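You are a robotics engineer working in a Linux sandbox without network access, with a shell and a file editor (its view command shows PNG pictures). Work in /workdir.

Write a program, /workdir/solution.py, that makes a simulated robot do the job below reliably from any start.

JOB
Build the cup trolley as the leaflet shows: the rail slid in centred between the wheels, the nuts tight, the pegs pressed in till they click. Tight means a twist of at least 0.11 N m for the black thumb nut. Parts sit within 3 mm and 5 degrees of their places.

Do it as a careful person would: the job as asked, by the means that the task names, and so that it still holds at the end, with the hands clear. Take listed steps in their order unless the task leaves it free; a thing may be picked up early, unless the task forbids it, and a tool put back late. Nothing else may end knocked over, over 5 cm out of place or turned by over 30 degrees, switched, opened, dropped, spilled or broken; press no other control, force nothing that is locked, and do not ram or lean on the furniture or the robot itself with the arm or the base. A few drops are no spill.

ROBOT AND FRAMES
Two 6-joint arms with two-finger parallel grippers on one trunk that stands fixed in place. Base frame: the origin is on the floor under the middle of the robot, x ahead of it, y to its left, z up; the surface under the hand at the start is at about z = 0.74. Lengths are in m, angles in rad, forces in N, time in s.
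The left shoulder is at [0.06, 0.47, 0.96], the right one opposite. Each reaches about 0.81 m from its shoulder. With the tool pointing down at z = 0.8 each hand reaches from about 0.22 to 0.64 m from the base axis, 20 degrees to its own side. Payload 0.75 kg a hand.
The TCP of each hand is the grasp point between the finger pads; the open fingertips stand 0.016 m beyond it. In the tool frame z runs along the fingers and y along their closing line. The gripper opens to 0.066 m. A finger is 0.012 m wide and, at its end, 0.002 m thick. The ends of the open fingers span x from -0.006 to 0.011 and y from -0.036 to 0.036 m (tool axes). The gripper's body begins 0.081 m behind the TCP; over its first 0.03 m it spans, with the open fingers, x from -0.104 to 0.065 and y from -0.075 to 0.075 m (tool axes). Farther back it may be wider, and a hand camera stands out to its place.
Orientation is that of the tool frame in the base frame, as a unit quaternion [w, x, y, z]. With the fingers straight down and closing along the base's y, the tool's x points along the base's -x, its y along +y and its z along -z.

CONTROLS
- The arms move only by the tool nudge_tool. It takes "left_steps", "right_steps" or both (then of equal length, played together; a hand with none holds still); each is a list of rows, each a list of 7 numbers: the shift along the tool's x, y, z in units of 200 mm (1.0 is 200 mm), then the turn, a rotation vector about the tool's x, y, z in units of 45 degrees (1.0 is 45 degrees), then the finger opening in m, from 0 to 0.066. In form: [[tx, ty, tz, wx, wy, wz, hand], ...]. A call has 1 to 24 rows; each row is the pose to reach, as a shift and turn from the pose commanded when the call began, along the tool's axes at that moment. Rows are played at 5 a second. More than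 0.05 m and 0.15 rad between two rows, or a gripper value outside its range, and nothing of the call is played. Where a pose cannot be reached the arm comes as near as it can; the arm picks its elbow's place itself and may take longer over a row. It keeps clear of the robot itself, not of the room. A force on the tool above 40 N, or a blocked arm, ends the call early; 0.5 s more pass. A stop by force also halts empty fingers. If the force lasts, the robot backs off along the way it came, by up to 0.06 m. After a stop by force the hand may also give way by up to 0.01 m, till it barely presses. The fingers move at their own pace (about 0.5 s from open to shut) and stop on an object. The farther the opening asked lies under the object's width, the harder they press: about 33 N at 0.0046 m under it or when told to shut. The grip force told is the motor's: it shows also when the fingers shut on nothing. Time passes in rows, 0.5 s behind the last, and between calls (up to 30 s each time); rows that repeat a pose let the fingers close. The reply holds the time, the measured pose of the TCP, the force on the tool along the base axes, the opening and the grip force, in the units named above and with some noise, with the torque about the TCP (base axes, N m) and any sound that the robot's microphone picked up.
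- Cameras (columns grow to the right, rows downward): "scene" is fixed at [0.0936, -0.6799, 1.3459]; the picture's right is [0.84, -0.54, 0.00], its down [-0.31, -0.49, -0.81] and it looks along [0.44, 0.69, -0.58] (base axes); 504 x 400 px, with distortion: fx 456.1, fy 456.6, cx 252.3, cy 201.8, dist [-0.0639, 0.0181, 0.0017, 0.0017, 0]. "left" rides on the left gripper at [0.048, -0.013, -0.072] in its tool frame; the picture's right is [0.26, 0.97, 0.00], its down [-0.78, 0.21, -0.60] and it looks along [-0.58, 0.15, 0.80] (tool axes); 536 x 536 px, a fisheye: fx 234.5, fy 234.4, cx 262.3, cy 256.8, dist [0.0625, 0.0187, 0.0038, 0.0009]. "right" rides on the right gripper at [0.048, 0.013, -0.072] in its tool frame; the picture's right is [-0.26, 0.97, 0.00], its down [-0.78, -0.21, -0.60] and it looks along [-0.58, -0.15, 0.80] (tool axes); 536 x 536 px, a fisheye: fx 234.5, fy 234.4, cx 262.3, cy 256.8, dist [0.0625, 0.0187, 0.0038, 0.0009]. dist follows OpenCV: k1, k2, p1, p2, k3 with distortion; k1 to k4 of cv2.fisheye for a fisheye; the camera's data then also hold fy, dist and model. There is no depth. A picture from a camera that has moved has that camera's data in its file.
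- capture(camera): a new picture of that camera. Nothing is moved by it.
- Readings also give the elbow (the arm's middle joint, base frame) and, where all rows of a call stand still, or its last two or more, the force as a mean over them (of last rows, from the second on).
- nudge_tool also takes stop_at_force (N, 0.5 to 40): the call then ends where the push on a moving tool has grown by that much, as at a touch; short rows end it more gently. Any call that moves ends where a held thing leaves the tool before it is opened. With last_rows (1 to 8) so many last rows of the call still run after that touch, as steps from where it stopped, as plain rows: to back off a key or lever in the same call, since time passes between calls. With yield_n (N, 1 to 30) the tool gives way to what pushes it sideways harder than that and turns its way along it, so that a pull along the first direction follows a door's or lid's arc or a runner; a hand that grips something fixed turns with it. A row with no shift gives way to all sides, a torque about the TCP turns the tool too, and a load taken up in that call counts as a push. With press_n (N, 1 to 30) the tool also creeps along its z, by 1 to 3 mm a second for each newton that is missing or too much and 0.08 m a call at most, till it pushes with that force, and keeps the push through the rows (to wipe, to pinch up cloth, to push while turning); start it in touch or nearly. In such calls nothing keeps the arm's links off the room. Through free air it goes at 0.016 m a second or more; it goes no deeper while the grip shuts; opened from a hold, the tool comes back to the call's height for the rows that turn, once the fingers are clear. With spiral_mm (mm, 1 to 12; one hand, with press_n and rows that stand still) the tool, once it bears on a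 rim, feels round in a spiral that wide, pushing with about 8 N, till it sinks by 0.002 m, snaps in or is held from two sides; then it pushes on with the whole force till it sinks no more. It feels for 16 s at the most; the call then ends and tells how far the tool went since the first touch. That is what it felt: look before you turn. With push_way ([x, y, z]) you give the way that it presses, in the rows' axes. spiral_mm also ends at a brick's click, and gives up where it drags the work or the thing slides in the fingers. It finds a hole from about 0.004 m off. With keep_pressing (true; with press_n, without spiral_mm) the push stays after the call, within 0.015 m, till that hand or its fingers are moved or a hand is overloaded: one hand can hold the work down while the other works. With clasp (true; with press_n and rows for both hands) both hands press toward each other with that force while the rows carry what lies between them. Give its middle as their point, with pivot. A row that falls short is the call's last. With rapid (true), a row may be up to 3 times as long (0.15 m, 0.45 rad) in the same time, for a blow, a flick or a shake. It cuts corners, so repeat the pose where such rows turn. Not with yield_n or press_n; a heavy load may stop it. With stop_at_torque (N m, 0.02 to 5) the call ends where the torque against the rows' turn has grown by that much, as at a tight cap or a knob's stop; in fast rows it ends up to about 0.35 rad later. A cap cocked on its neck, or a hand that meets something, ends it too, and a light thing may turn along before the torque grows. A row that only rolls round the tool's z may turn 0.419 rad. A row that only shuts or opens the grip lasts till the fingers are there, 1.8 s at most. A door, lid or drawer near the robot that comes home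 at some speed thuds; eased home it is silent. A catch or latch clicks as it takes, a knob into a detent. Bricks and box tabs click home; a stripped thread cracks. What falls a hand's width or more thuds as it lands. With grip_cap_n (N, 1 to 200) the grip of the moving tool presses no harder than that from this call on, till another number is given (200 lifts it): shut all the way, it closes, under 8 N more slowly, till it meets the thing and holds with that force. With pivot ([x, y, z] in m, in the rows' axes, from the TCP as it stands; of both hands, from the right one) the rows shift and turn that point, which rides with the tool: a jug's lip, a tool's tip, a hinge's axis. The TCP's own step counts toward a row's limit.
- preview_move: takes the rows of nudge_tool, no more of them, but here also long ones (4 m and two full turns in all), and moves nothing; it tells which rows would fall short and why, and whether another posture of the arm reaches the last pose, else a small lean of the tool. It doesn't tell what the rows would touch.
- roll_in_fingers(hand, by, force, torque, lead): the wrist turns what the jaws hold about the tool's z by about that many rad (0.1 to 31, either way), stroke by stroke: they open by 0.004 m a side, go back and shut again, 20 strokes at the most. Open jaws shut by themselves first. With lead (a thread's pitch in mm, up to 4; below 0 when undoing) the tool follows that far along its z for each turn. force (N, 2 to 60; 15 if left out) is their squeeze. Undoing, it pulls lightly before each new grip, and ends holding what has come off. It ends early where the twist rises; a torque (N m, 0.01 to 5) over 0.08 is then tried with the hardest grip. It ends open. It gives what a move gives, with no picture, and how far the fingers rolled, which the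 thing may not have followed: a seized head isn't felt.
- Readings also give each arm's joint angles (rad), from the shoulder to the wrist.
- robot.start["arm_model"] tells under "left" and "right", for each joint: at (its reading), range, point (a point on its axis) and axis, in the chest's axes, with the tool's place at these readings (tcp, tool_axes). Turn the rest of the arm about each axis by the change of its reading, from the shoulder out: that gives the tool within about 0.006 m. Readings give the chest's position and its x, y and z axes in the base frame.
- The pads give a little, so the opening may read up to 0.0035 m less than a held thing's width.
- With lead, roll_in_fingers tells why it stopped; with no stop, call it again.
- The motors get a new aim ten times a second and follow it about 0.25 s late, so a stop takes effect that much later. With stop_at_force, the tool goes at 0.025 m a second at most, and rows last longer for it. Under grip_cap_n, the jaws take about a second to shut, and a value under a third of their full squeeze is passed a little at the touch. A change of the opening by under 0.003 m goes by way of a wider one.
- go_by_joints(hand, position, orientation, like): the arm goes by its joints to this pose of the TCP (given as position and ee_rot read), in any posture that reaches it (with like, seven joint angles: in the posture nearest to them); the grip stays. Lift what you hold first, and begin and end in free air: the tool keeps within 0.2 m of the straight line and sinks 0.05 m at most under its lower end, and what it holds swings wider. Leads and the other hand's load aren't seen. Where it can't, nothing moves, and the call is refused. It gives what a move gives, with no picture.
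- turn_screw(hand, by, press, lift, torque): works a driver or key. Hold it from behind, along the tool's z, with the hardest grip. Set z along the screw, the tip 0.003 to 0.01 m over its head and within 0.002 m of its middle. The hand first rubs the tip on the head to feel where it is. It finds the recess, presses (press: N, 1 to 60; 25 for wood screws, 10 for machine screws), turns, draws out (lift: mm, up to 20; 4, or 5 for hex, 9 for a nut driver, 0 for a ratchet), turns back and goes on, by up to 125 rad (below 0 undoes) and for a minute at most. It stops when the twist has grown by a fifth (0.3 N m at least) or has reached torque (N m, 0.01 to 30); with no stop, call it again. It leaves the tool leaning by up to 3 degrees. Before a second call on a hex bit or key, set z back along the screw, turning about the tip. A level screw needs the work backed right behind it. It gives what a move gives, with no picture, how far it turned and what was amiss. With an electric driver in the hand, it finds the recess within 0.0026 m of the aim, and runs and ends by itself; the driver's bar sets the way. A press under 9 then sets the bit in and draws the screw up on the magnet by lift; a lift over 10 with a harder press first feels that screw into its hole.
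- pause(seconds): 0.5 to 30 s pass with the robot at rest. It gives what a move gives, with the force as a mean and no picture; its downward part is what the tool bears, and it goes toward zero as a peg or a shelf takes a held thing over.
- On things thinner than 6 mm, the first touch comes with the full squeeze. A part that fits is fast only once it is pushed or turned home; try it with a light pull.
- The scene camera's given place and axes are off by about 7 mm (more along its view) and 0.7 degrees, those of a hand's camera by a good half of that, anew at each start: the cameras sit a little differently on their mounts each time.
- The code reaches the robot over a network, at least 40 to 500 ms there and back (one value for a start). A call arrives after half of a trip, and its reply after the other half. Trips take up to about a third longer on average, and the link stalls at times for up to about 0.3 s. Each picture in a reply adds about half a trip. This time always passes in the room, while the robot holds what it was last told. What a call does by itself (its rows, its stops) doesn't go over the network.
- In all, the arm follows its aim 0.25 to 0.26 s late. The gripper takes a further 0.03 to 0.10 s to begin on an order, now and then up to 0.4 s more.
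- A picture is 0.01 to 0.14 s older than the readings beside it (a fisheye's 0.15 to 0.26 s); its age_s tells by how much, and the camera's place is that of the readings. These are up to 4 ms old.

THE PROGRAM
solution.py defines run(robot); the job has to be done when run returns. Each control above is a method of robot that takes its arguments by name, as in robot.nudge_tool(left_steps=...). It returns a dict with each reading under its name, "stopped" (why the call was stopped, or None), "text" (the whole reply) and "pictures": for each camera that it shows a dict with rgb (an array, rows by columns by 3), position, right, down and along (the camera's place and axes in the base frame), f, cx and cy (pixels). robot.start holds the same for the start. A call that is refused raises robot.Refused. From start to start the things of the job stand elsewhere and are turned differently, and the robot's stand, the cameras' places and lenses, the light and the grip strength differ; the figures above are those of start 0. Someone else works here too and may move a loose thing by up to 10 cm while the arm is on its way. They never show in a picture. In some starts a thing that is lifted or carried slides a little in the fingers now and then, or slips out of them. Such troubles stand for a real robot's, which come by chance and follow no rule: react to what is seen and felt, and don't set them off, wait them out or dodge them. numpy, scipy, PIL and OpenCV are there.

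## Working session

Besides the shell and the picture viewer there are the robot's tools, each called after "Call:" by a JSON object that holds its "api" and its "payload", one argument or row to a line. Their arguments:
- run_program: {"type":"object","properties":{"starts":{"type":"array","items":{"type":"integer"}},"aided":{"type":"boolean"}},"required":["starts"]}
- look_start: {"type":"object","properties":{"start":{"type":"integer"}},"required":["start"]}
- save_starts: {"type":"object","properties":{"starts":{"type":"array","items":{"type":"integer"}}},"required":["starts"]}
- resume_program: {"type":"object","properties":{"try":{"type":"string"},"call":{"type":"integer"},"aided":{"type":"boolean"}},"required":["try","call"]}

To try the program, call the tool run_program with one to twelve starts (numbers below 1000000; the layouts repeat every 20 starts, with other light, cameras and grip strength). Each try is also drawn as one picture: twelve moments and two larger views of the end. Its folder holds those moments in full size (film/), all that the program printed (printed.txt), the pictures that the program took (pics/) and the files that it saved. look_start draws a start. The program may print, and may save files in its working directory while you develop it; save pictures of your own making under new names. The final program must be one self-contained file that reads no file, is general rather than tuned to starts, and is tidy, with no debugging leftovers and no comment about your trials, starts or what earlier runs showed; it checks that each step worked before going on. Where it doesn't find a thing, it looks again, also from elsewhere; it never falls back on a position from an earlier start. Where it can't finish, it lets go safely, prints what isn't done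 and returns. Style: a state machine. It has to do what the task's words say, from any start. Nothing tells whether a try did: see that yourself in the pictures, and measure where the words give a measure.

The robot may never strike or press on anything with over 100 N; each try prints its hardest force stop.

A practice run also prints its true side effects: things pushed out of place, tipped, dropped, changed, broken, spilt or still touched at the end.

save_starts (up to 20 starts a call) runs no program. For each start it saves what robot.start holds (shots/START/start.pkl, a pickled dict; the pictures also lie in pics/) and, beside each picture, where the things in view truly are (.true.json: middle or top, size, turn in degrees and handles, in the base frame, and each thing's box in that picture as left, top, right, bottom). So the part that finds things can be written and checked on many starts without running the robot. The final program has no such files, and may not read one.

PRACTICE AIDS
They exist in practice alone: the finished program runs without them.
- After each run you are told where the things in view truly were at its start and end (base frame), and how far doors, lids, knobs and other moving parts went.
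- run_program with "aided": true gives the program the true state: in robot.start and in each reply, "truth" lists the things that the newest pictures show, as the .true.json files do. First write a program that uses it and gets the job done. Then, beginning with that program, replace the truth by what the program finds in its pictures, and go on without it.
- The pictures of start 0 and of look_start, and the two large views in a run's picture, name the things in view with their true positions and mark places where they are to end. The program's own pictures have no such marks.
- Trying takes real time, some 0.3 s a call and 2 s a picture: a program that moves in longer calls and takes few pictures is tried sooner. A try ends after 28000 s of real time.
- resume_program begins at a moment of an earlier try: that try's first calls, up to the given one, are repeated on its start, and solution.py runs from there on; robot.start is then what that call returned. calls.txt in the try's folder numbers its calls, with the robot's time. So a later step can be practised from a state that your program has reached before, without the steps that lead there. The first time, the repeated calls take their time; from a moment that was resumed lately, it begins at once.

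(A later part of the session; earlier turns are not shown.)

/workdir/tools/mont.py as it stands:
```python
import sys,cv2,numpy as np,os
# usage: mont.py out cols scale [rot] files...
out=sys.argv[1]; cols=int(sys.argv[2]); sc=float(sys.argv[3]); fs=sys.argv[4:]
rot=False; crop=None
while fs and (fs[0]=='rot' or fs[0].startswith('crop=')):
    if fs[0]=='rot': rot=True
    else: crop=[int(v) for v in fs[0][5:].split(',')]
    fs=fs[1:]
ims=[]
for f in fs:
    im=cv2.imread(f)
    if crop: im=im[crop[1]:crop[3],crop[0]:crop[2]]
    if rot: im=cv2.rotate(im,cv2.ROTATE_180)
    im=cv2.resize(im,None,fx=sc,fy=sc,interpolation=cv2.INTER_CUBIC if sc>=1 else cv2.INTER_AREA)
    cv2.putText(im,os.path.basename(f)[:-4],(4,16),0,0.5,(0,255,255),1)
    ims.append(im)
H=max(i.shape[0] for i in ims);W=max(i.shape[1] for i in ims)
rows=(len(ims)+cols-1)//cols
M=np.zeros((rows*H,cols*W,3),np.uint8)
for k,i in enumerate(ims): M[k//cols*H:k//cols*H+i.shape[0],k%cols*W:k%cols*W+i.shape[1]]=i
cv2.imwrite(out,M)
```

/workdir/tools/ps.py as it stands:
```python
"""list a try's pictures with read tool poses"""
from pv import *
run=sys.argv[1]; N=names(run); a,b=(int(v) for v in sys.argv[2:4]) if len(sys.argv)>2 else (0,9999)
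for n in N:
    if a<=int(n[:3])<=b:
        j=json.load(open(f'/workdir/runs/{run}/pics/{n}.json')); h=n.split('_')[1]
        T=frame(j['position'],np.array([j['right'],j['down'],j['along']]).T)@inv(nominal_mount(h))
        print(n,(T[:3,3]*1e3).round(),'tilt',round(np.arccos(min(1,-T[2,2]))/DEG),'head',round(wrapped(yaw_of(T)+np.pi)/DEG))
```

View /workdir/runs/043_start206/film.png

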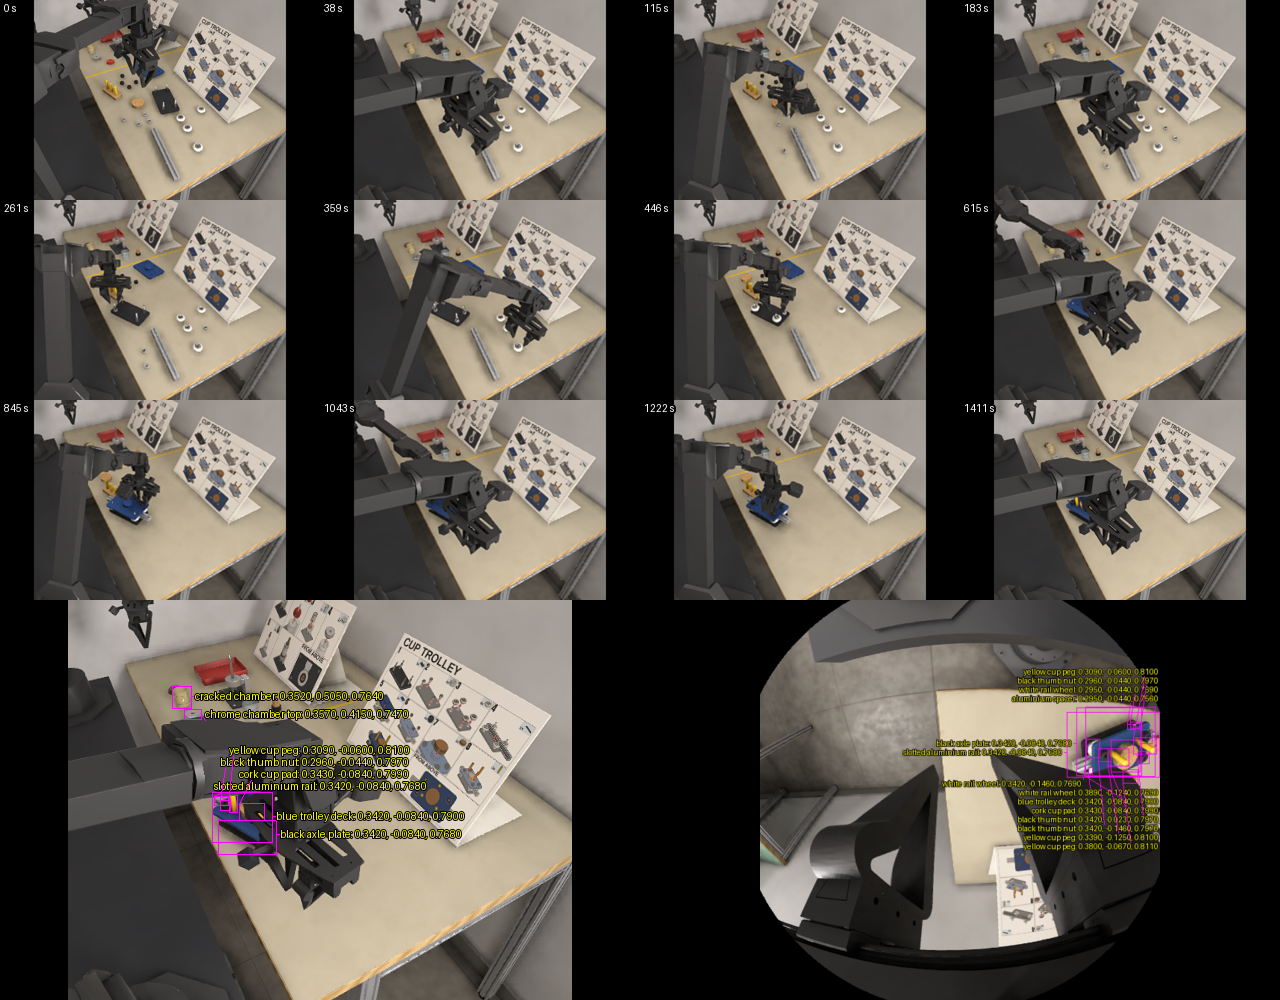

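View /workdir/runs/043_start218/film.png

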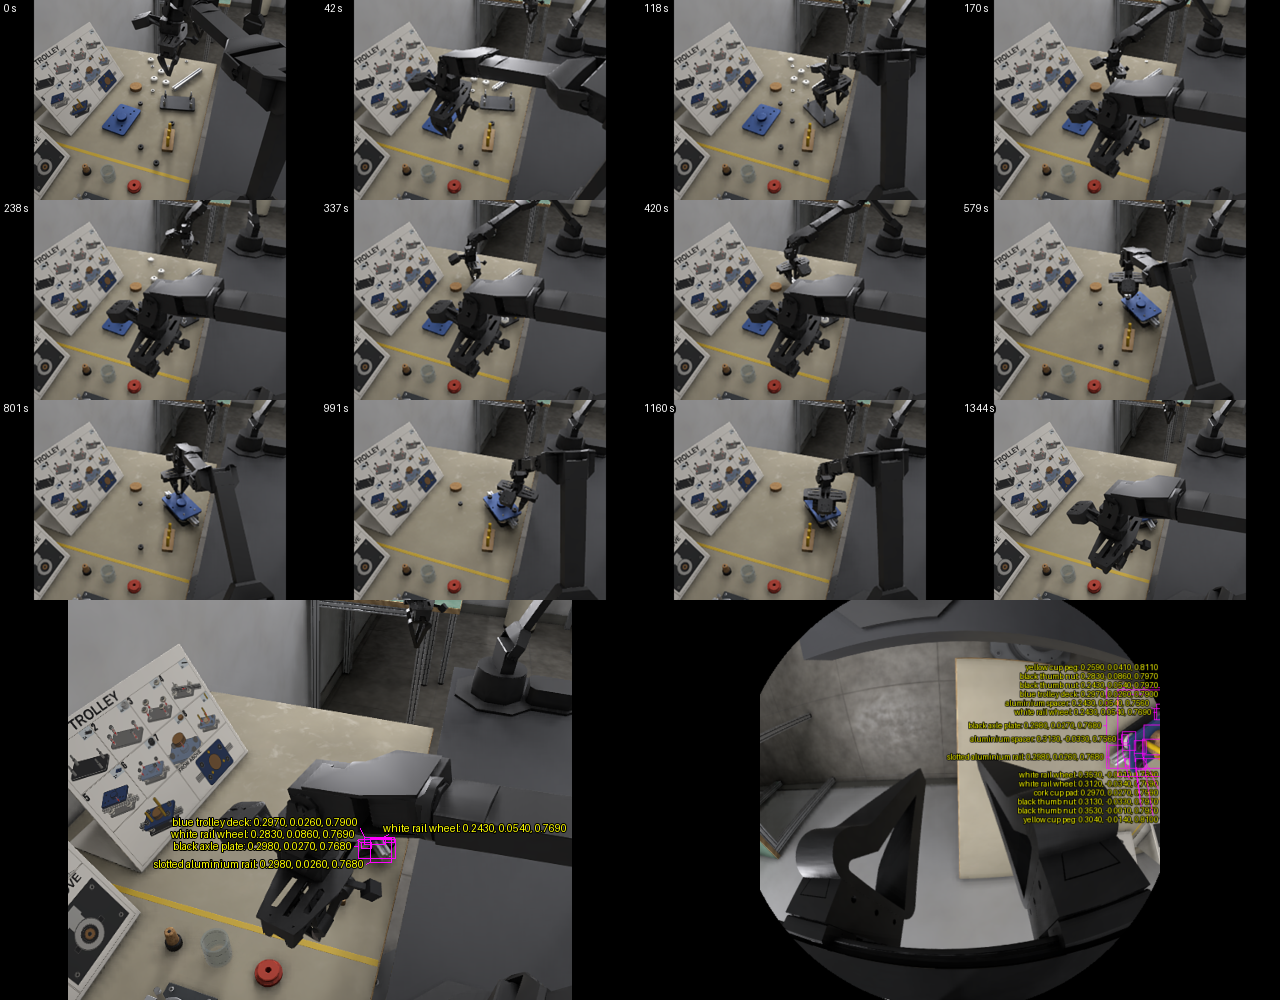

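```bash
cd /workdir && export PYTHONPATH=$PYTHONPATH:/workdir/tools OMP_NUM_THREADS=1 OPENBLAS_NUM_THREADS=1; for s in 206 218; do echo $s; python3 tools/ps.py 043_start$s 640 999; done
F=""; for s in 206 218; do for f in $(ls runs/043_start$s/pics | grep -E '(left|right).png' | sort -n | tail -6); do F="$F runs/043_start$s/pics/$f"; done; done; python3 tools/mont.py v/end043b.png 4 0.85 $F
F=""; for n in 441_left 461_left 483_left 489_right 491_right 493_right 499_right 505_right 511_right; do F="$F runs/043_start216/pics/$n.png"; done; python3 tools/mont.py v/nut216.png 3 1.0 $F
```

```text
206
646_right [ 348. -145.  810.] tilt 2 head -149
660_right [ 347. -147.  809.] tilt 3 head -149
667_right [ 347. -148.  808.] tilt 3 head -149
674_right [ 385. -172.  809.] tilt 8 head 116
677_left [341. 191. 801.] tilt 19 head -40
684_left [339. -89. 841.] tilt 19 head -68
691_left [340. -91. 854.] tilt 20 head -67
695_right [339.  41. 817.] tilt 7 head 80
699_right [341.  43. 778.] tilt 8 head 81
702_right [386. -69. 837.] tilt 10 head 26
706_right [384. -69. 819.] tilt 10 head 26
713_right [331.  73. 819.] tilt 8 head 71
717_right [331.  74. 781.] tilt 9 head 71
720_right [ 341. -127.  837.] tilt 7 head 86
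724_right [ 340. -126.  819.] tilt 8 head 86
733_left [315. 100. 820.] tilt 10 head -62
736_left [317.  96. 781.] tilt 11 head -62
739_left [307. -73. 839.] tilt 12 head -38
742_left [308. -68. 828.] tilt 12 head -37
745_left [309. -69. 822.] tilt 13 head -37
752_right [ 386. -173.  809.] tilt 8 head 116
218
643_left [334.  60. 823.] tilt 4 head 40
651_left [308. 179. 824.] tilt 3 head -70
654_left [311. 179. 784.] tilt 3 head -67
657_left [310. -12. 842.] tilt 4 head -66
661_left [307. -10. 825.] tilt 4 head -65
669_left [305. 210. 824.] tilt 3 head -44
672_left [306. 212. 783.] tilt 3 head -42
675_left [264.  47. 842.] tilt 3 head -20
678_left [264.  46. 823.] tilt 3 head -19
687_right [353. -48. 817.] tilt 13 head 121
```

View /workdir/v/end043b.png

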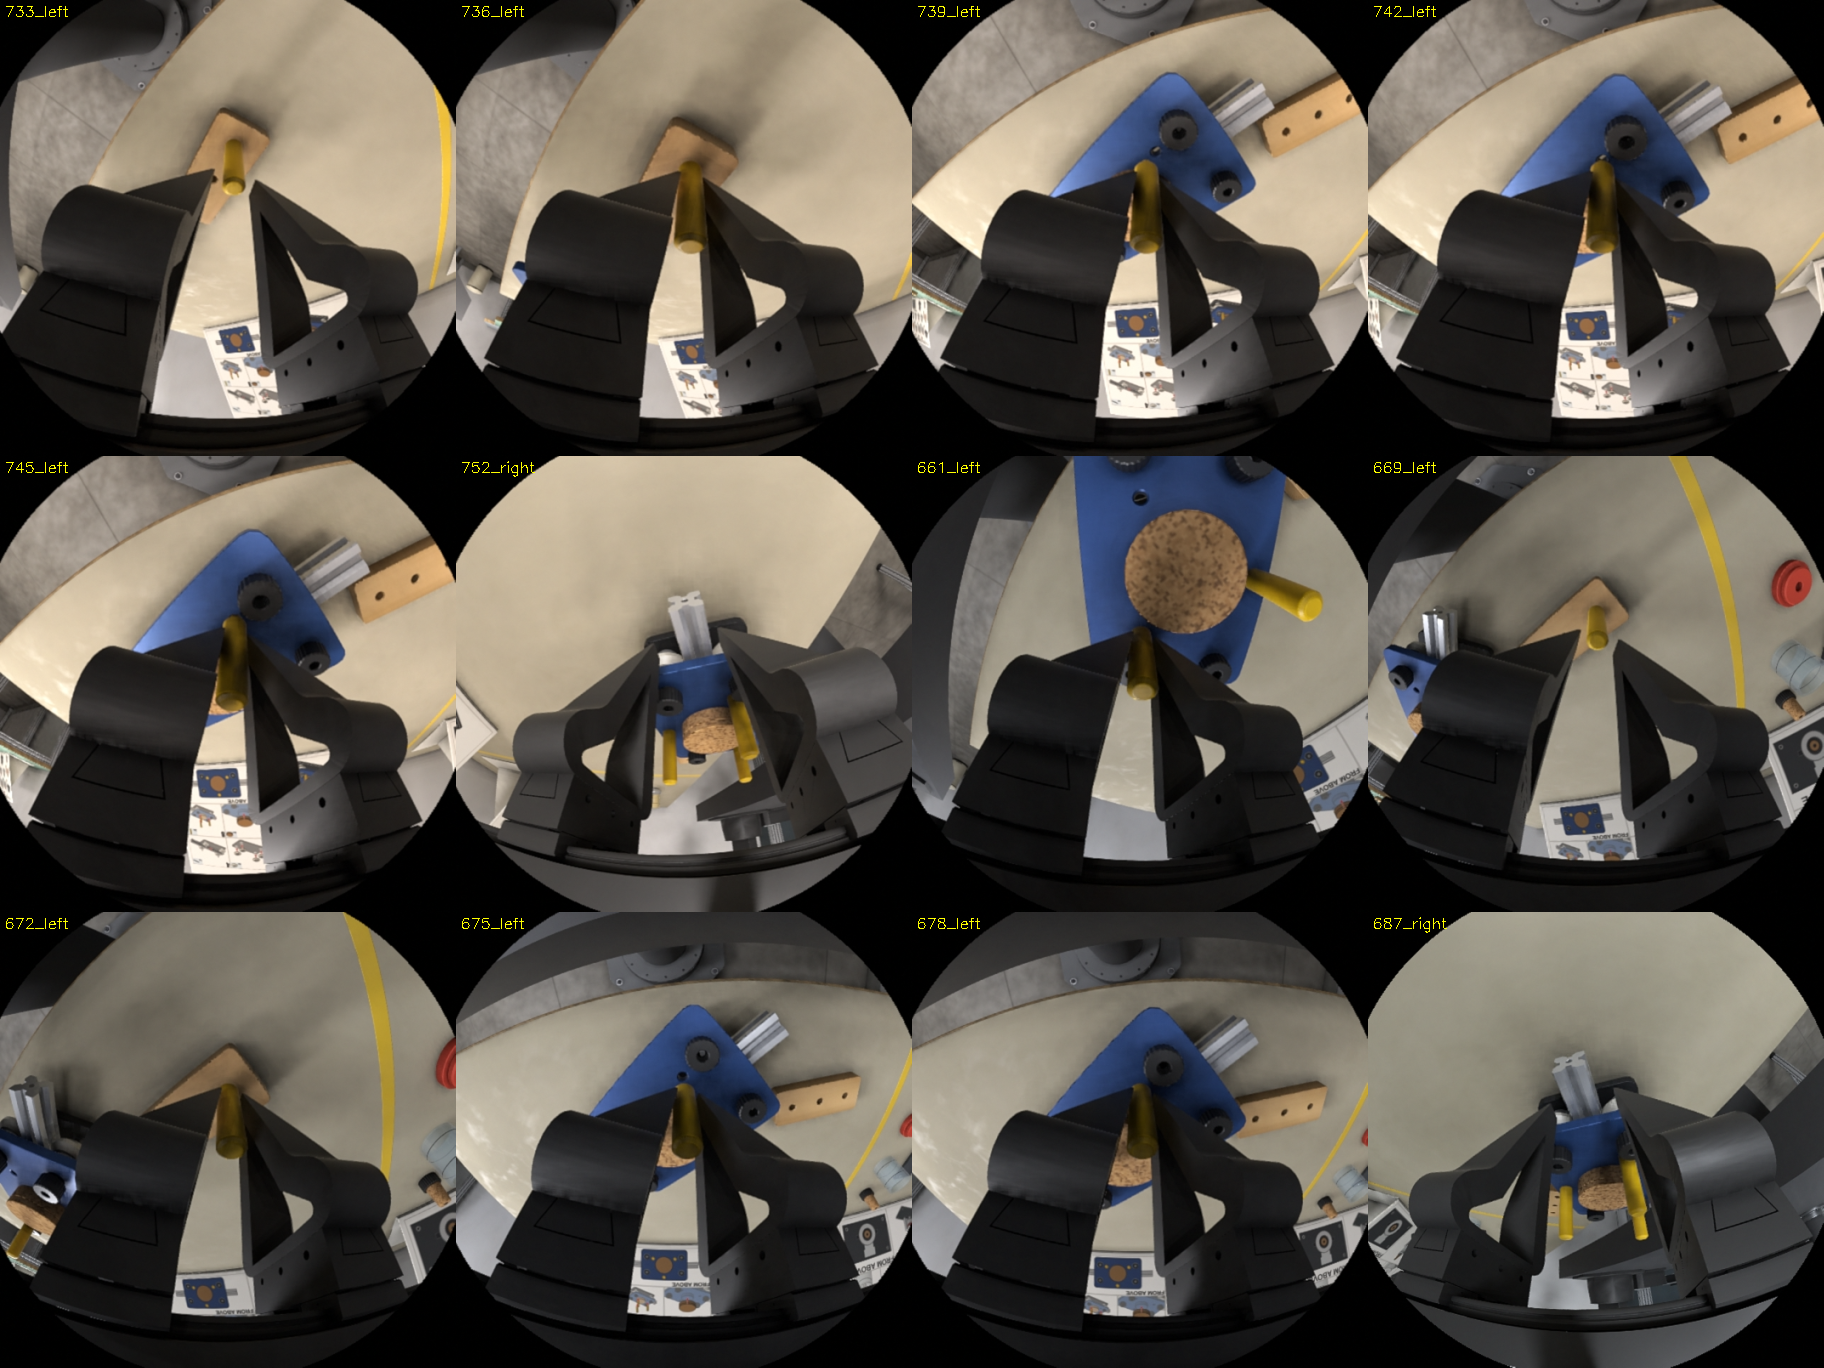

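View /workdir/v/nut216.png

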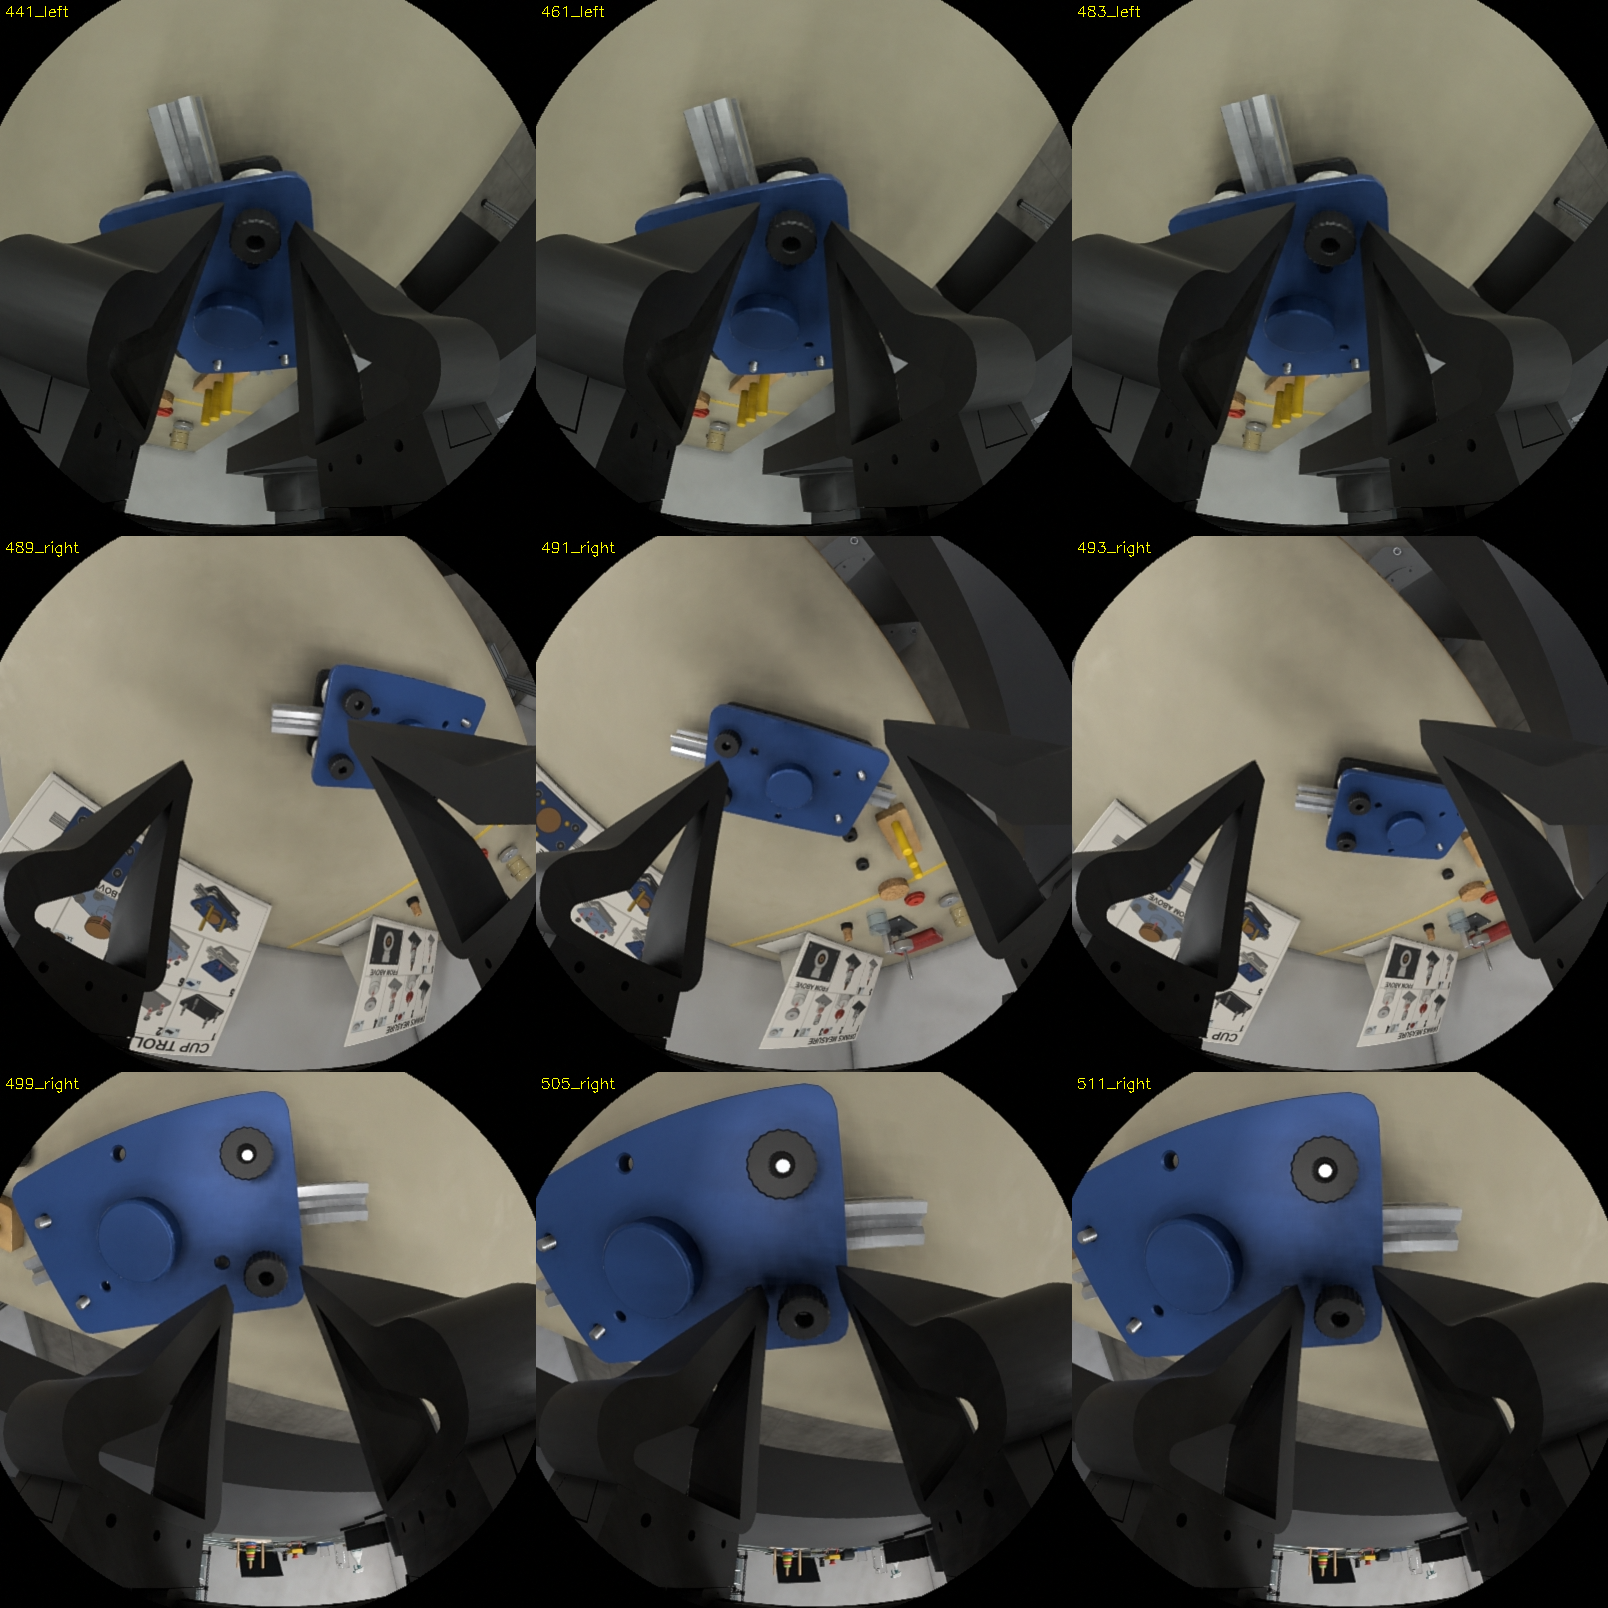

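```bash
cd /workdir && sed -n 440,525p runs/043_start216/calls.txt | awk '{printf "%s %s %s | ", $1,$2,$4} END {print ""}'; sed -n 2150,2282p solution.py
```

```text
440 839.0 nudge_tool | 441 840.5 nudge_tool | 442 844.3 nudge_tool | 443 844.5 capture | 444 847.1 nudge_tool | 445 847.2 capture | 446 850.0 nudge_tool | 447 850.1 capture | 448 861.9 nudge_tool | 449 863.8 nudge_tool | 450 864.6 nudge_tool | 451 865.8 nudge_tool | 452 866.0 capture | 453 867.8 nudge_tool | 454 868.8 nudge_tool | 455 869.8 nudge_tool | 456 871.1 nudge_tool | 457 872.4 nudge_tool | 458 872.5 capture | 459 874.3 nudge_tool | 460 875.3 nudge_tool | 461 876.2 nudge_tool | 462 877.6 nudge_tool | 463 878.9 nudge_tool | 464 879.0 capture | 465 881.2 nudge_tool | 466 882.6 nudge_tool | 467 883.7 nudge_tool | 468 884.6 nudge_tool | 469 885.5 nudge_tool | 470 886.5 nudge_tool | 471 888.5 nudge_tool | 472 894.4 nudge_tool | 473 898.4 nudge_tool | 474 901.6 nudge_tool | 475 901.8 capture | 476 904.3 nudge_tool | 477 905.8 nudge_tool | 478 907.0 nudge_tool | 479 909.1 nudge_tool | 480 914.8 nudge_tool | 481 916.6 nudge_tool | 482 916.7 capture | 483 918.7 nudge_tool | 484 920.1 nudge_tool | 485 925.6 nudge_tool | 486 929.9 nudge_tool | 487 931.2 nudge_tool | 488 935.0 nudge_tool | 489 935.2 capture | 490 937.0 nudge_tool | 491 938.5 nudge_tool | 492 939.9 nudge_tool | 493 941.0 nudge_tool | 494 942.0 nudge_tool | 495 945.7 nudge_tool | 496 946.7 nudge_tool | 497 950.5 nudge_tool | 498 950.7 capture | 499 952.5 nudge_tool | 500 954.1 nudge_tool | 501 955.2 nudge_tool | 502 958.6 nudge_tool | 503 959.7 nudge_tool | 504 963.5 nudge_tool | 505 963.6 capture | 506 965.5 nudge_tool | 507 966.9 nudge_tool | 508 968.4 nudge_tool | 509 969.4 nudge_tool | 510 973.0 nudge_tool | 511 974.1 nudge_tool | 512 977.9 nudge_tool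 | 513 978.0 capture | 514 979.9 nudge_tool | 515 981.0 nudge_tool | 516 984.4 nudge_tool | 517 985.4 nudge_tool | 518 989.3 nudge_tool | 519 989.4 capture | 520 991.6 nudge_tool | 521 992.6 nudge_tool | 522 995.9 nudge_tool | 523 996.7 nudge_tool | 524 997.6 nudge_tool | 525 998.7 nudge_tool | 
        self.face_station(rail)
        arm, seat = self.fetch([rail], frame((RAIL_START, 0, SEAT["rail"] * MM)), [self.feed_tilt()])

        def at(front, lift):
            slope = (lift - 0.7 * MM) / (front + WHEELBASE / 2) if front > 0 else 0
            return plate.pose @ frame((front, 0, seat[2, 3] + lift), rot_y(-slope)) @ frame((-0.11, 0, 0)) @ inv(arm.grasp)

        self.travel(arm, at(RAIL_START + 0.11, 15 * MM))
        self.align(arm, lambda: at(RAIL_START + 0.11, 3 * MM))
        try:
            for pair in (-WHEELBASE / 2, WHEELBASE / 2):
                self.pass_wheels(arm, at, pair)
            body.go(arm, at(WHEELBASE / 2 + 13 * MM, 0), 0.003, free=False)
        except Trouble:
            body.go(arm, at(RAIL_START + 0.11, MM), 0.006, free=False)
            raise
        self.build_in("rail", frame(((inv(plate.pose) @ self.let_go(arm).pose)[0, 3], 0, seat[2, 3])))
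        return "centre_rail"

    def pass_wheels(self, arm, at, pair):
        """Brings the rail's front to a pair of wheels from a little above, at other heights if need be, and between them."""
        for lift in MM * np.array([0, 2.5, -2, 4.5, -3.5, 0]):
            self.body.go(arm, at(pair - 15 * MM, lift + 2 * MM), 0.006, free=pair < 0)
            self.align(arm, lambda: at(pair - 14 * MM, lift + 2 * MM))
            fronts = np.arange(-13, 7, 1.2)
            lifts = np.interp(fronts, (-9, -5, 0), (lift + 2 * MM, lift - MM, lift / 2 + 0.5 * MM))
            self.body.follow(arm, [at(pair + front * MM, z) for front, z in zip(fronts, lifts)], free=False)
            self.see(arm)
            front = apply(inv(self.plate.pose) @ arm.held.pose, (0.11, 0, 0))[0]
            if front > pair - 3.5 * MM:
                return
        raise Trouble("the rail doesn't go between the wheels")

    def rail_offset(self, view):
        """How far the rail lies from the middle, by its near end in a view."""
        plate = self.plate
        seat = plate.has("rail")[0]
        clearness, shift = find_rail_end(view, plate.pose @ seat @ frame((-0.11, 0, 9 * MM)))
        if clearness < 0.6:
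            raise Trouble("the rail's end isn't to be seen")
        plate.join("rail", frame((shift, 0, 0)) @ plate.take_off("rail"))
        return seat[0, 3] + shift

    def centre_rail(self):
        """Takes the rail by its end and moves it to the middle; as it rolls easily, again after the nuts and the pegs."""
        body, plate, arm, tilt = self.body, self.plate, self.use("right"), max(self.feed_tilt(), TILTS[1])

        def at(offset):
            return grasp_pose("rail", apply(plate.pose, (offset - 0.098, 0, SEAT["rail"] * MM)), yaw_of(plate.pose), tilt)

        body.retrack(arm)
        self.travel(arm, raised(at(plate.has("rail")[0][0, 3]), 0.035), opening_for("rail"))
        for near_enough in MM * np.array([1.7 if plate.has("peg") else 1.3, 1.3, 1.5, 1.8, 2, 2]):
            offset = self.rail_offset(self.see(arm))
            if abs(offset) < near_enough:
                self.centred = len(plate.has("peg")) == COUNT["peg"]
                return "finish" if self.centred else "pad" if len(plate.has("nut")) == COUNT["nut"] else "deck"
            body.go(arm, at(offset), 0.007)
            body.reach(arm, at(offset))
            body.grip(arm, 0, 2)
            start, shift = arm.tool, -offset - np.sign(offset) * 0.7 * MM
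            body.go(arm, nudged(start, np.r_[shift * plate.pose[:3, 0], 0, 0, 0]), 0.004, free=False)
            offset += gap(start, arm.tool)[:3] @ plate.pose[:3, 0]
            plate.join("rail", frame((offset, 0, plate.take_off("rail")[2, 3])))
            body.grip(arm, opening_for("rail"), 2)
            body.lift(arm, 0.035)
        raise Trouble("the rail doesn't stay in the middle")

    def vantages(self, arm, view, T):
        """Poses beside T, first those from which the camera sees most of the trolley past the held part."""
        offers = []
        for far in (0.065, 0.085):
            for way in np.arange(12) * 30 * DEG:
                aside = nudged(T, np.r_[rot_z(way)[:, 0] * far, 0, 0, 0])
                view.pose, arm.held.pose = aside @ arm.calibration.mount, aside @ arm.grasp
                outline = Outline(view, self.plate, self.world.parts + [arm.held])
                room = chest_room(apply(arm.held.pose, underside(arm.held)))
                if len(outline.P) > 20 and room > 12 * MM and np.isfinite(strain(arm.hand, aside)):
                    W = apply(self.plate.pose, outline.P)
                    g = view.pull(W, outline.project()[1])
                    J = np.c_[g[:, :2], np.cross(W - self.plate.pose[:3, 3], g)[:, 2] / 0.06]
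                    load = 1 + 4 * ramp(norm(aside[:2, 3] - shoulder(arm.hand)[:2]), 0.595, 0.625)
                    offers.append((load * far * np.trace(np.linalg.inv(J.T @ J + np.eye(3))), aside))
        return [aside for _, aside in sorted(offers, key=lambda offer: offer[0])]

    def deck(self):
        """Lowers the deck onto the studs, aiming by a view from aside, as it hides them from above."""
        body, plate = self.body, self.plate
        if plate.has("deck"):
            return "nuts"
        if self.make_room():
            return "deck"
        arm, seat = self.fetch(self.world.of_kind("deck"), frame(SEAT["deck"] * MM * UP))
        at = partial(self.over, arm, seat)
        view = self.look(arm)
        for choice, check in ((0, True), (0, False), (3, True), (3, False), (6, True), (6, False)):
            self.travel(arm, self.vantages(arm, view, at(STUD_TIP + 12 * MM))[:choice + 1][-1])
            self.see(arm)
            body.go(arm, at(STUD_TIP + 7 * MM), 0.012)
            if check:
                self.look(arm)
            body.reach(arm, at(STUD_TIP + 4 * MM))
            if self.work_in(arm, at, STUD_TIP, 1.5 * MM, 1 * DEG):
                body.go(arm, at(SHOULDER), 0.002, free=False)
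            self.look(arm)
            if arm.held.pose[2, 3] < TABLE + SHOULDER + 6 * MM:
                break
            body.go(arm, at(STUD_TIP + 12 * MM), 0.006)
        else:
            raise Trouble("the deck doesn't go onto the studs")
        self.let_go(arm)
        plate.join("deck", seat)
        view = self.look(arm, plate)
        plate.take_off("deck")
        support, off = self.find_on(view, "deck", seat, 4 * MM)
        if support < 0.5 or off[2] > 3 * MM:
            raise Trouble("the deck doesn't lie on its seat")
        self.build_in("deck", self.right_way_round(view, seat))
        return "nuts"

    def nuts(self):
        """Sets a nut on the stud that is nearest to creeping out of reach, and gives it a first turn."""
        if self.loose_nut:
            return "tighten"
        seats = self.free_seats("nut", STUDS)
        if not seats:
            return "pad" if self.plate.has("pad") else "centre_rail"
        if self.make_room():
            return "nuts"
        seat = max(seats, key=lambda seat: min(norm((self.plate.pose @ seat)[:3, 3] - shoulder(hand)) for hand in SIDE))
        arm, seat = self.fetch(self.world.of_kind("nut"), seat, TILTS[:1])

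        def at(height, twist):
```

```bash
cd /workdir && sed -n 2343,2430p solution.py; grep -n "def recover" -A60 solution.py | head -120
```

```text
    def pad(self):
        """Sets the cork pad over the deck's boss."""
        if self.plate.has("pad"):
            return "pegs"
        arm, seat = self.fetch(self.world.of_kind("pad"), frame(SEAT["pad"] * MM * UP))
        at = partial(self.over, arm, seat)
        self.travel(arm, at(BOSS_TOP + 15 * MM))
        self.align(arm, lambda: at(BOSS_TOP + 5 * MM))
        self.enter(arm, at, BOSS_TOP, 1.5 * MM)
        self.body.go(arm, at(DECK_TOP - 2 * MM), 0.002, free=False)
        if gap(at(DECK_TOP), arm.tool)[2] > 2 * MM:
            self.body.press(arm, wiggled(at(DECK_TOP), MM), 5)
        self.let_go(arm)
        support, off = self.find_on(self.see(arm), "pad", seat, 12 * MM)
        if support < 0.45 or off[2] > 3 * MM:
            raise Trouble("the pad doesn't lie on the deck")
        self.build_in("pad", seat)
        return "pegs"

    def pegs(self):
        """Stands a peg in the next hole and presses it in."""
        body, plate = self.body, self.plate
        seats = self.free_seats("peg", PEG_HOLES @ plate.has("deck")[0][:3, :3].T)
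        if not seats:
            return "centre_rail"
        arm, seat = self.fetch(self.world.of_kind("peg"), seats[0])
        at = partial(self.over, arm, seat)
        self.travel(arm, at(PIN_TOUCH + 15 * MM))
        body.clicked = False
        for _ in range(4):
            self.align(arm, lambda: at(PIN_TOUCH + 4 * MM))
            self.enter(arm, at, PIN_TOUCH, 0.9 * MM, **PIN_FIT)
            if self.press_home(arm, at):
                break
            body.go(arm, at(PIN_TOUCH + 5 * MM), 0.004)
        else:
            raise Trouble("the peg doesn't find its hole")
        body.go(arm, at(seat[2, 3]), free=False)
        self.let_go(arm)
        self.build_in("peg", seat)
        if not body.clicked:
            self.unclicked += 1
        return "pegs"

    def press_home(self, arm, at):
        """Sets the held peg upright and presses it, ever harder, till it clicks; tells whether it is in its hole."""
        body = self.body
        if not body.clicked:
            self.see(arm)
        for force in range(4, 25, 2):
            if body.clicked:
                break
            aim = at(gap(at(0), arm.tool)[2] - 2 * MM)
            way = [aim] * 2 if force < 16 else wiggled(aim, 0.5 * MM)
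            body.press(arm, way, [force - 1] + [force] * (len(way) - 1))
            if force > 5 and gap(at(PIN_TOUCH), arm.tool)[2] > -2 * MM and not body.clicked:
                return False
        return True

    def finish(self):
        """Takes the hands clear."""
        for arm in self.arms.values():
            self.park(arm)
        print(f"not done: {self.unclicked} of the pegs didn't click" if self.unclicked else "the trolley is built")
        return "done"

    def give_up(self):
        """Lets go safely, and tells what isn't done."""
        for arm in self.arms.values():
            for release in (self.put_aside, self.let_go):
                with suppress(Trouble):
                    if arm.held:
                        release(arm)
            with suppress(Trouble):
                self.body.grip(arm, max(arm.opening, 0.029), 2)
                self.park(arm)
        left = [f"{COUNT[kind] - built} x {kind}" for kind in SEAT
                for built in [len(self.plate.has(kind)) if self.plate else 0] if built < COUNT[kind]]
        left += ["tightening a nut"] * bool(self.loose_nut) + ["the last check of the rail"] * (not self.centred)
        print("not done:", ", ".join(left) or "taking the hands clear")
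        return "done"


def run(robot):
    job = Job(robot)
    while job.state != "done":
        job.step()
2010:    def recover(self):
2011-        """Frees the hands after a trouble."""
2012-        for arm in self.arms.values():
2013-            if arm.held:
2014-                self.put_aside(arm)
2015-            elif arm.tool[2, 3] < TABLE + 0.1:
2016-                self.body.grip(arm, min(max(arm.width + 0.008, 0.029), OPEN), 2)
2017-                self.body.lift(arm, 0.05)
2018-        if self.lost and self.lost is self.plate:
2019-            if not self.plate.joined:
2020-                self.world.remove(self.plate)
2021-            self.lost = None
2022-        return "search" if self.lost else "survey"
2023-
2024-    def put_aside(self, arm):
2025-        """Sets down what a hand holds: a peg in its holder, other parts where there is room, failing that where they are."""
2026-        part = arm.held
2027-        if part is self.plate:
2028-            self.leave(arm)
2029-        elif not self.holds(arm, part.kind) or self.troubles[-2:] == ["recover"] * 2:
2030-            self.let_go(arm)
2031-        elif part.kind == "peg" and self.troubles[-1] != "recover":
2032-            self.return_peg(arm)
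2033-        else:
2034-            self.body.lift(arm, 0.03, 0.008)
2035-            part.pose = arm.tool @ arm.grasp
2036-            places = [(cost + 20 * norm(place[:2, 3] - part.xy) + strain(arm.hand, place @ inv(arm.grasp)), place)
2037-                      for place, cost in free_places(part, self.things(), self.ground, self.reserved())]
2038-            if not places:
2039-                raise Trouble(f"there is no room for the {part.kind}")
2040-            self.put(arm, min(places, key=lambda offer: offer[0])[1])
2041-
2042-    def search(self):
2043-        """Looks for a lost part round the place where it left the fingers; it may have fallen on its seat."""
2044-        part, plate, self.lost = self.lost, self.plate, None
2045-        broken_off = [state for state in self.troubles if state not in ("recover", "search")][-1]
2046-        if part in self.world.parts:
2047-            self.world.remove(part)
2048-        views = self.look_closely(part.xy, plate)
2049-        support, place = hunt(views, part, self.world.parts), inv(plate.pose) @ part.pose
2050-        if support < 0.36 or part.pose[2, 2] < np.cos(50 * DEG):
2051-            return "survey"
2052-        if not self.take_as_seated(part.kind, place, views[0]):
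2053-            settle(part, self.world.parts)
2054-            self.world.add(part, (2 * MM, 2 * MM, 2 * DEG))
2055-        return broken_off
2056-
2057-    def take_as_seated(self, kind, place, view):
2058-        """Builds in a part that was found at a place on the trolley, if that is its seat; a nut may be just on its stud."""
2059-        spots = STUDS if kind in ("spacer", "wheel", "nut") else [place[:3, 3] * (kind == "rail", 0, 0)]
2060-        for seat in self.free_seats(kind, spots):
2061-            off = place[:3, 3] - seat[:3, 3]
2062-            if kind != "peg" and norm(off[:2]) < 3 * MM and -4 * MM < off[2] < (9 if spots is STUDS else 3) * MM \
2063-                    and (kind in ROUND or abs(place[1, 0]) < 0.05 and abs(seat[0, 3]) < 0.05):
2064-                self.build_in(kind, self.right_way_round(view, seat) if kind == "deck" else seat)
2065-                if kind == "nut":
2066-                    arms = sorted(self.arms.values(), key=lambda arm: norm((self.plate.pose @ seat)[:3, 3] - shoulder(arm.hand)))
2067-                    self.loose_nut, self.turned = (arms[0], seat), 0.0
2068-                return True
2069-        return False
2070-
```

```bash
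cd /workdir && cmp solution.py runs/043_start216/solution.py && echo "solution.py is the one that ran in the last batch"; python3 -m py_compile solution.py && echo compiles; grep -nE "^(import|from) " solution.py; grep -nE "open\(|truth|pickle|imwrite|np\.(load|save)|TODO|debug|start ?[0-9]|trial" solution.py; grep -n "print(" solution.py; grep -nE "^TIGHT|TIGHT *[,=]" solution.py; grep -n "twist" solution.py | head -20; for s in 203 206 207 208 209 210 212 213 214 216 217 218; do echo "$s: $(tr '\n' ';' < runs/043_start$s/printed.txt)"; done
```

```text
solution.py is the one that ran in the last batch
compiles
6:import gc
7:from collections import namedtuple
8:from contextlib import suppress
9:from functools import partial
11:import cv2
12:import numpy as np
13:from scipy.linalg import block_diag
14:from scipy.spatial import cKDTree
15:from scipy.spatial.transform import Rotation
1861:            print(f"{self.state}: {trouble}")
2406:        print(f"not done: {self.unclicked} of the pegs didn't click" if self.unclicked else "the trolley is built")
2422:        print("not done:", ", ".join(left) or "taking the hands clear")
1828:PITCH, FREE_RUN, STROKE, TIGHT = 1 * MM, 36.0, 2.8, 0.11
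572:    """The tool's pose for waist, shoulder, elbow, forearm roll, wrist pitch and twist."""
1124:def twisted(poses, point, angle):
1150:        self.twist = -np.dot(reply[self.hand + "_moment"], forward(self.hand, self.q)[:3, 2])
1946:            way = twisted(wiggled(at(rim - MM), size * radius), (at(rim) @ arm.grasp)[:3, 3], min(size, 2) * swing)
2282:        def at(height, twist):
2283:            turn = arm.calibration.reading(self.over(arm, seat, height))[5] - twist
2288:        twists = np.arange(0.2 - STROKE, STROKE - 0.1, 0.13)
2289:        depths = 1.3 * np.arange(len(twists)) - 3.5
2290:        self.body.press(arm, [at(STUD_TIP - MM * min(depth, 2), twist) for depth, twist in zip(depths, twists)],
2292:        arm.held, self.loose_nut, self.turned = None, (arm, seat), twists[-1] - twists[0]
2334:        """One stroke, fast as far as the nut surely runs free; tells whether it ended at a twist that is tight."""
2339:            if arm.twist > TIGHT + 0.01:
203: the trolley is built;
206: the trolley is built;
207: the trolley is built;
208: the trolley is built;
209: deck: the deck slipped out of the fingers;the trolley is built;
210: spacers: the spacer isn't where it was;the trolley is built;
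212: nuts: the nut isn't where it was;the trolley is built;
213: the trolley is built;
214: the trolley is built;
216: spacers: the spacer isn't where it was;tighten: the nut isn't on its stud;the trolley is built;
217: deck: the deck isn't where it was;the trolley is built;
218: the trolley is built;
```

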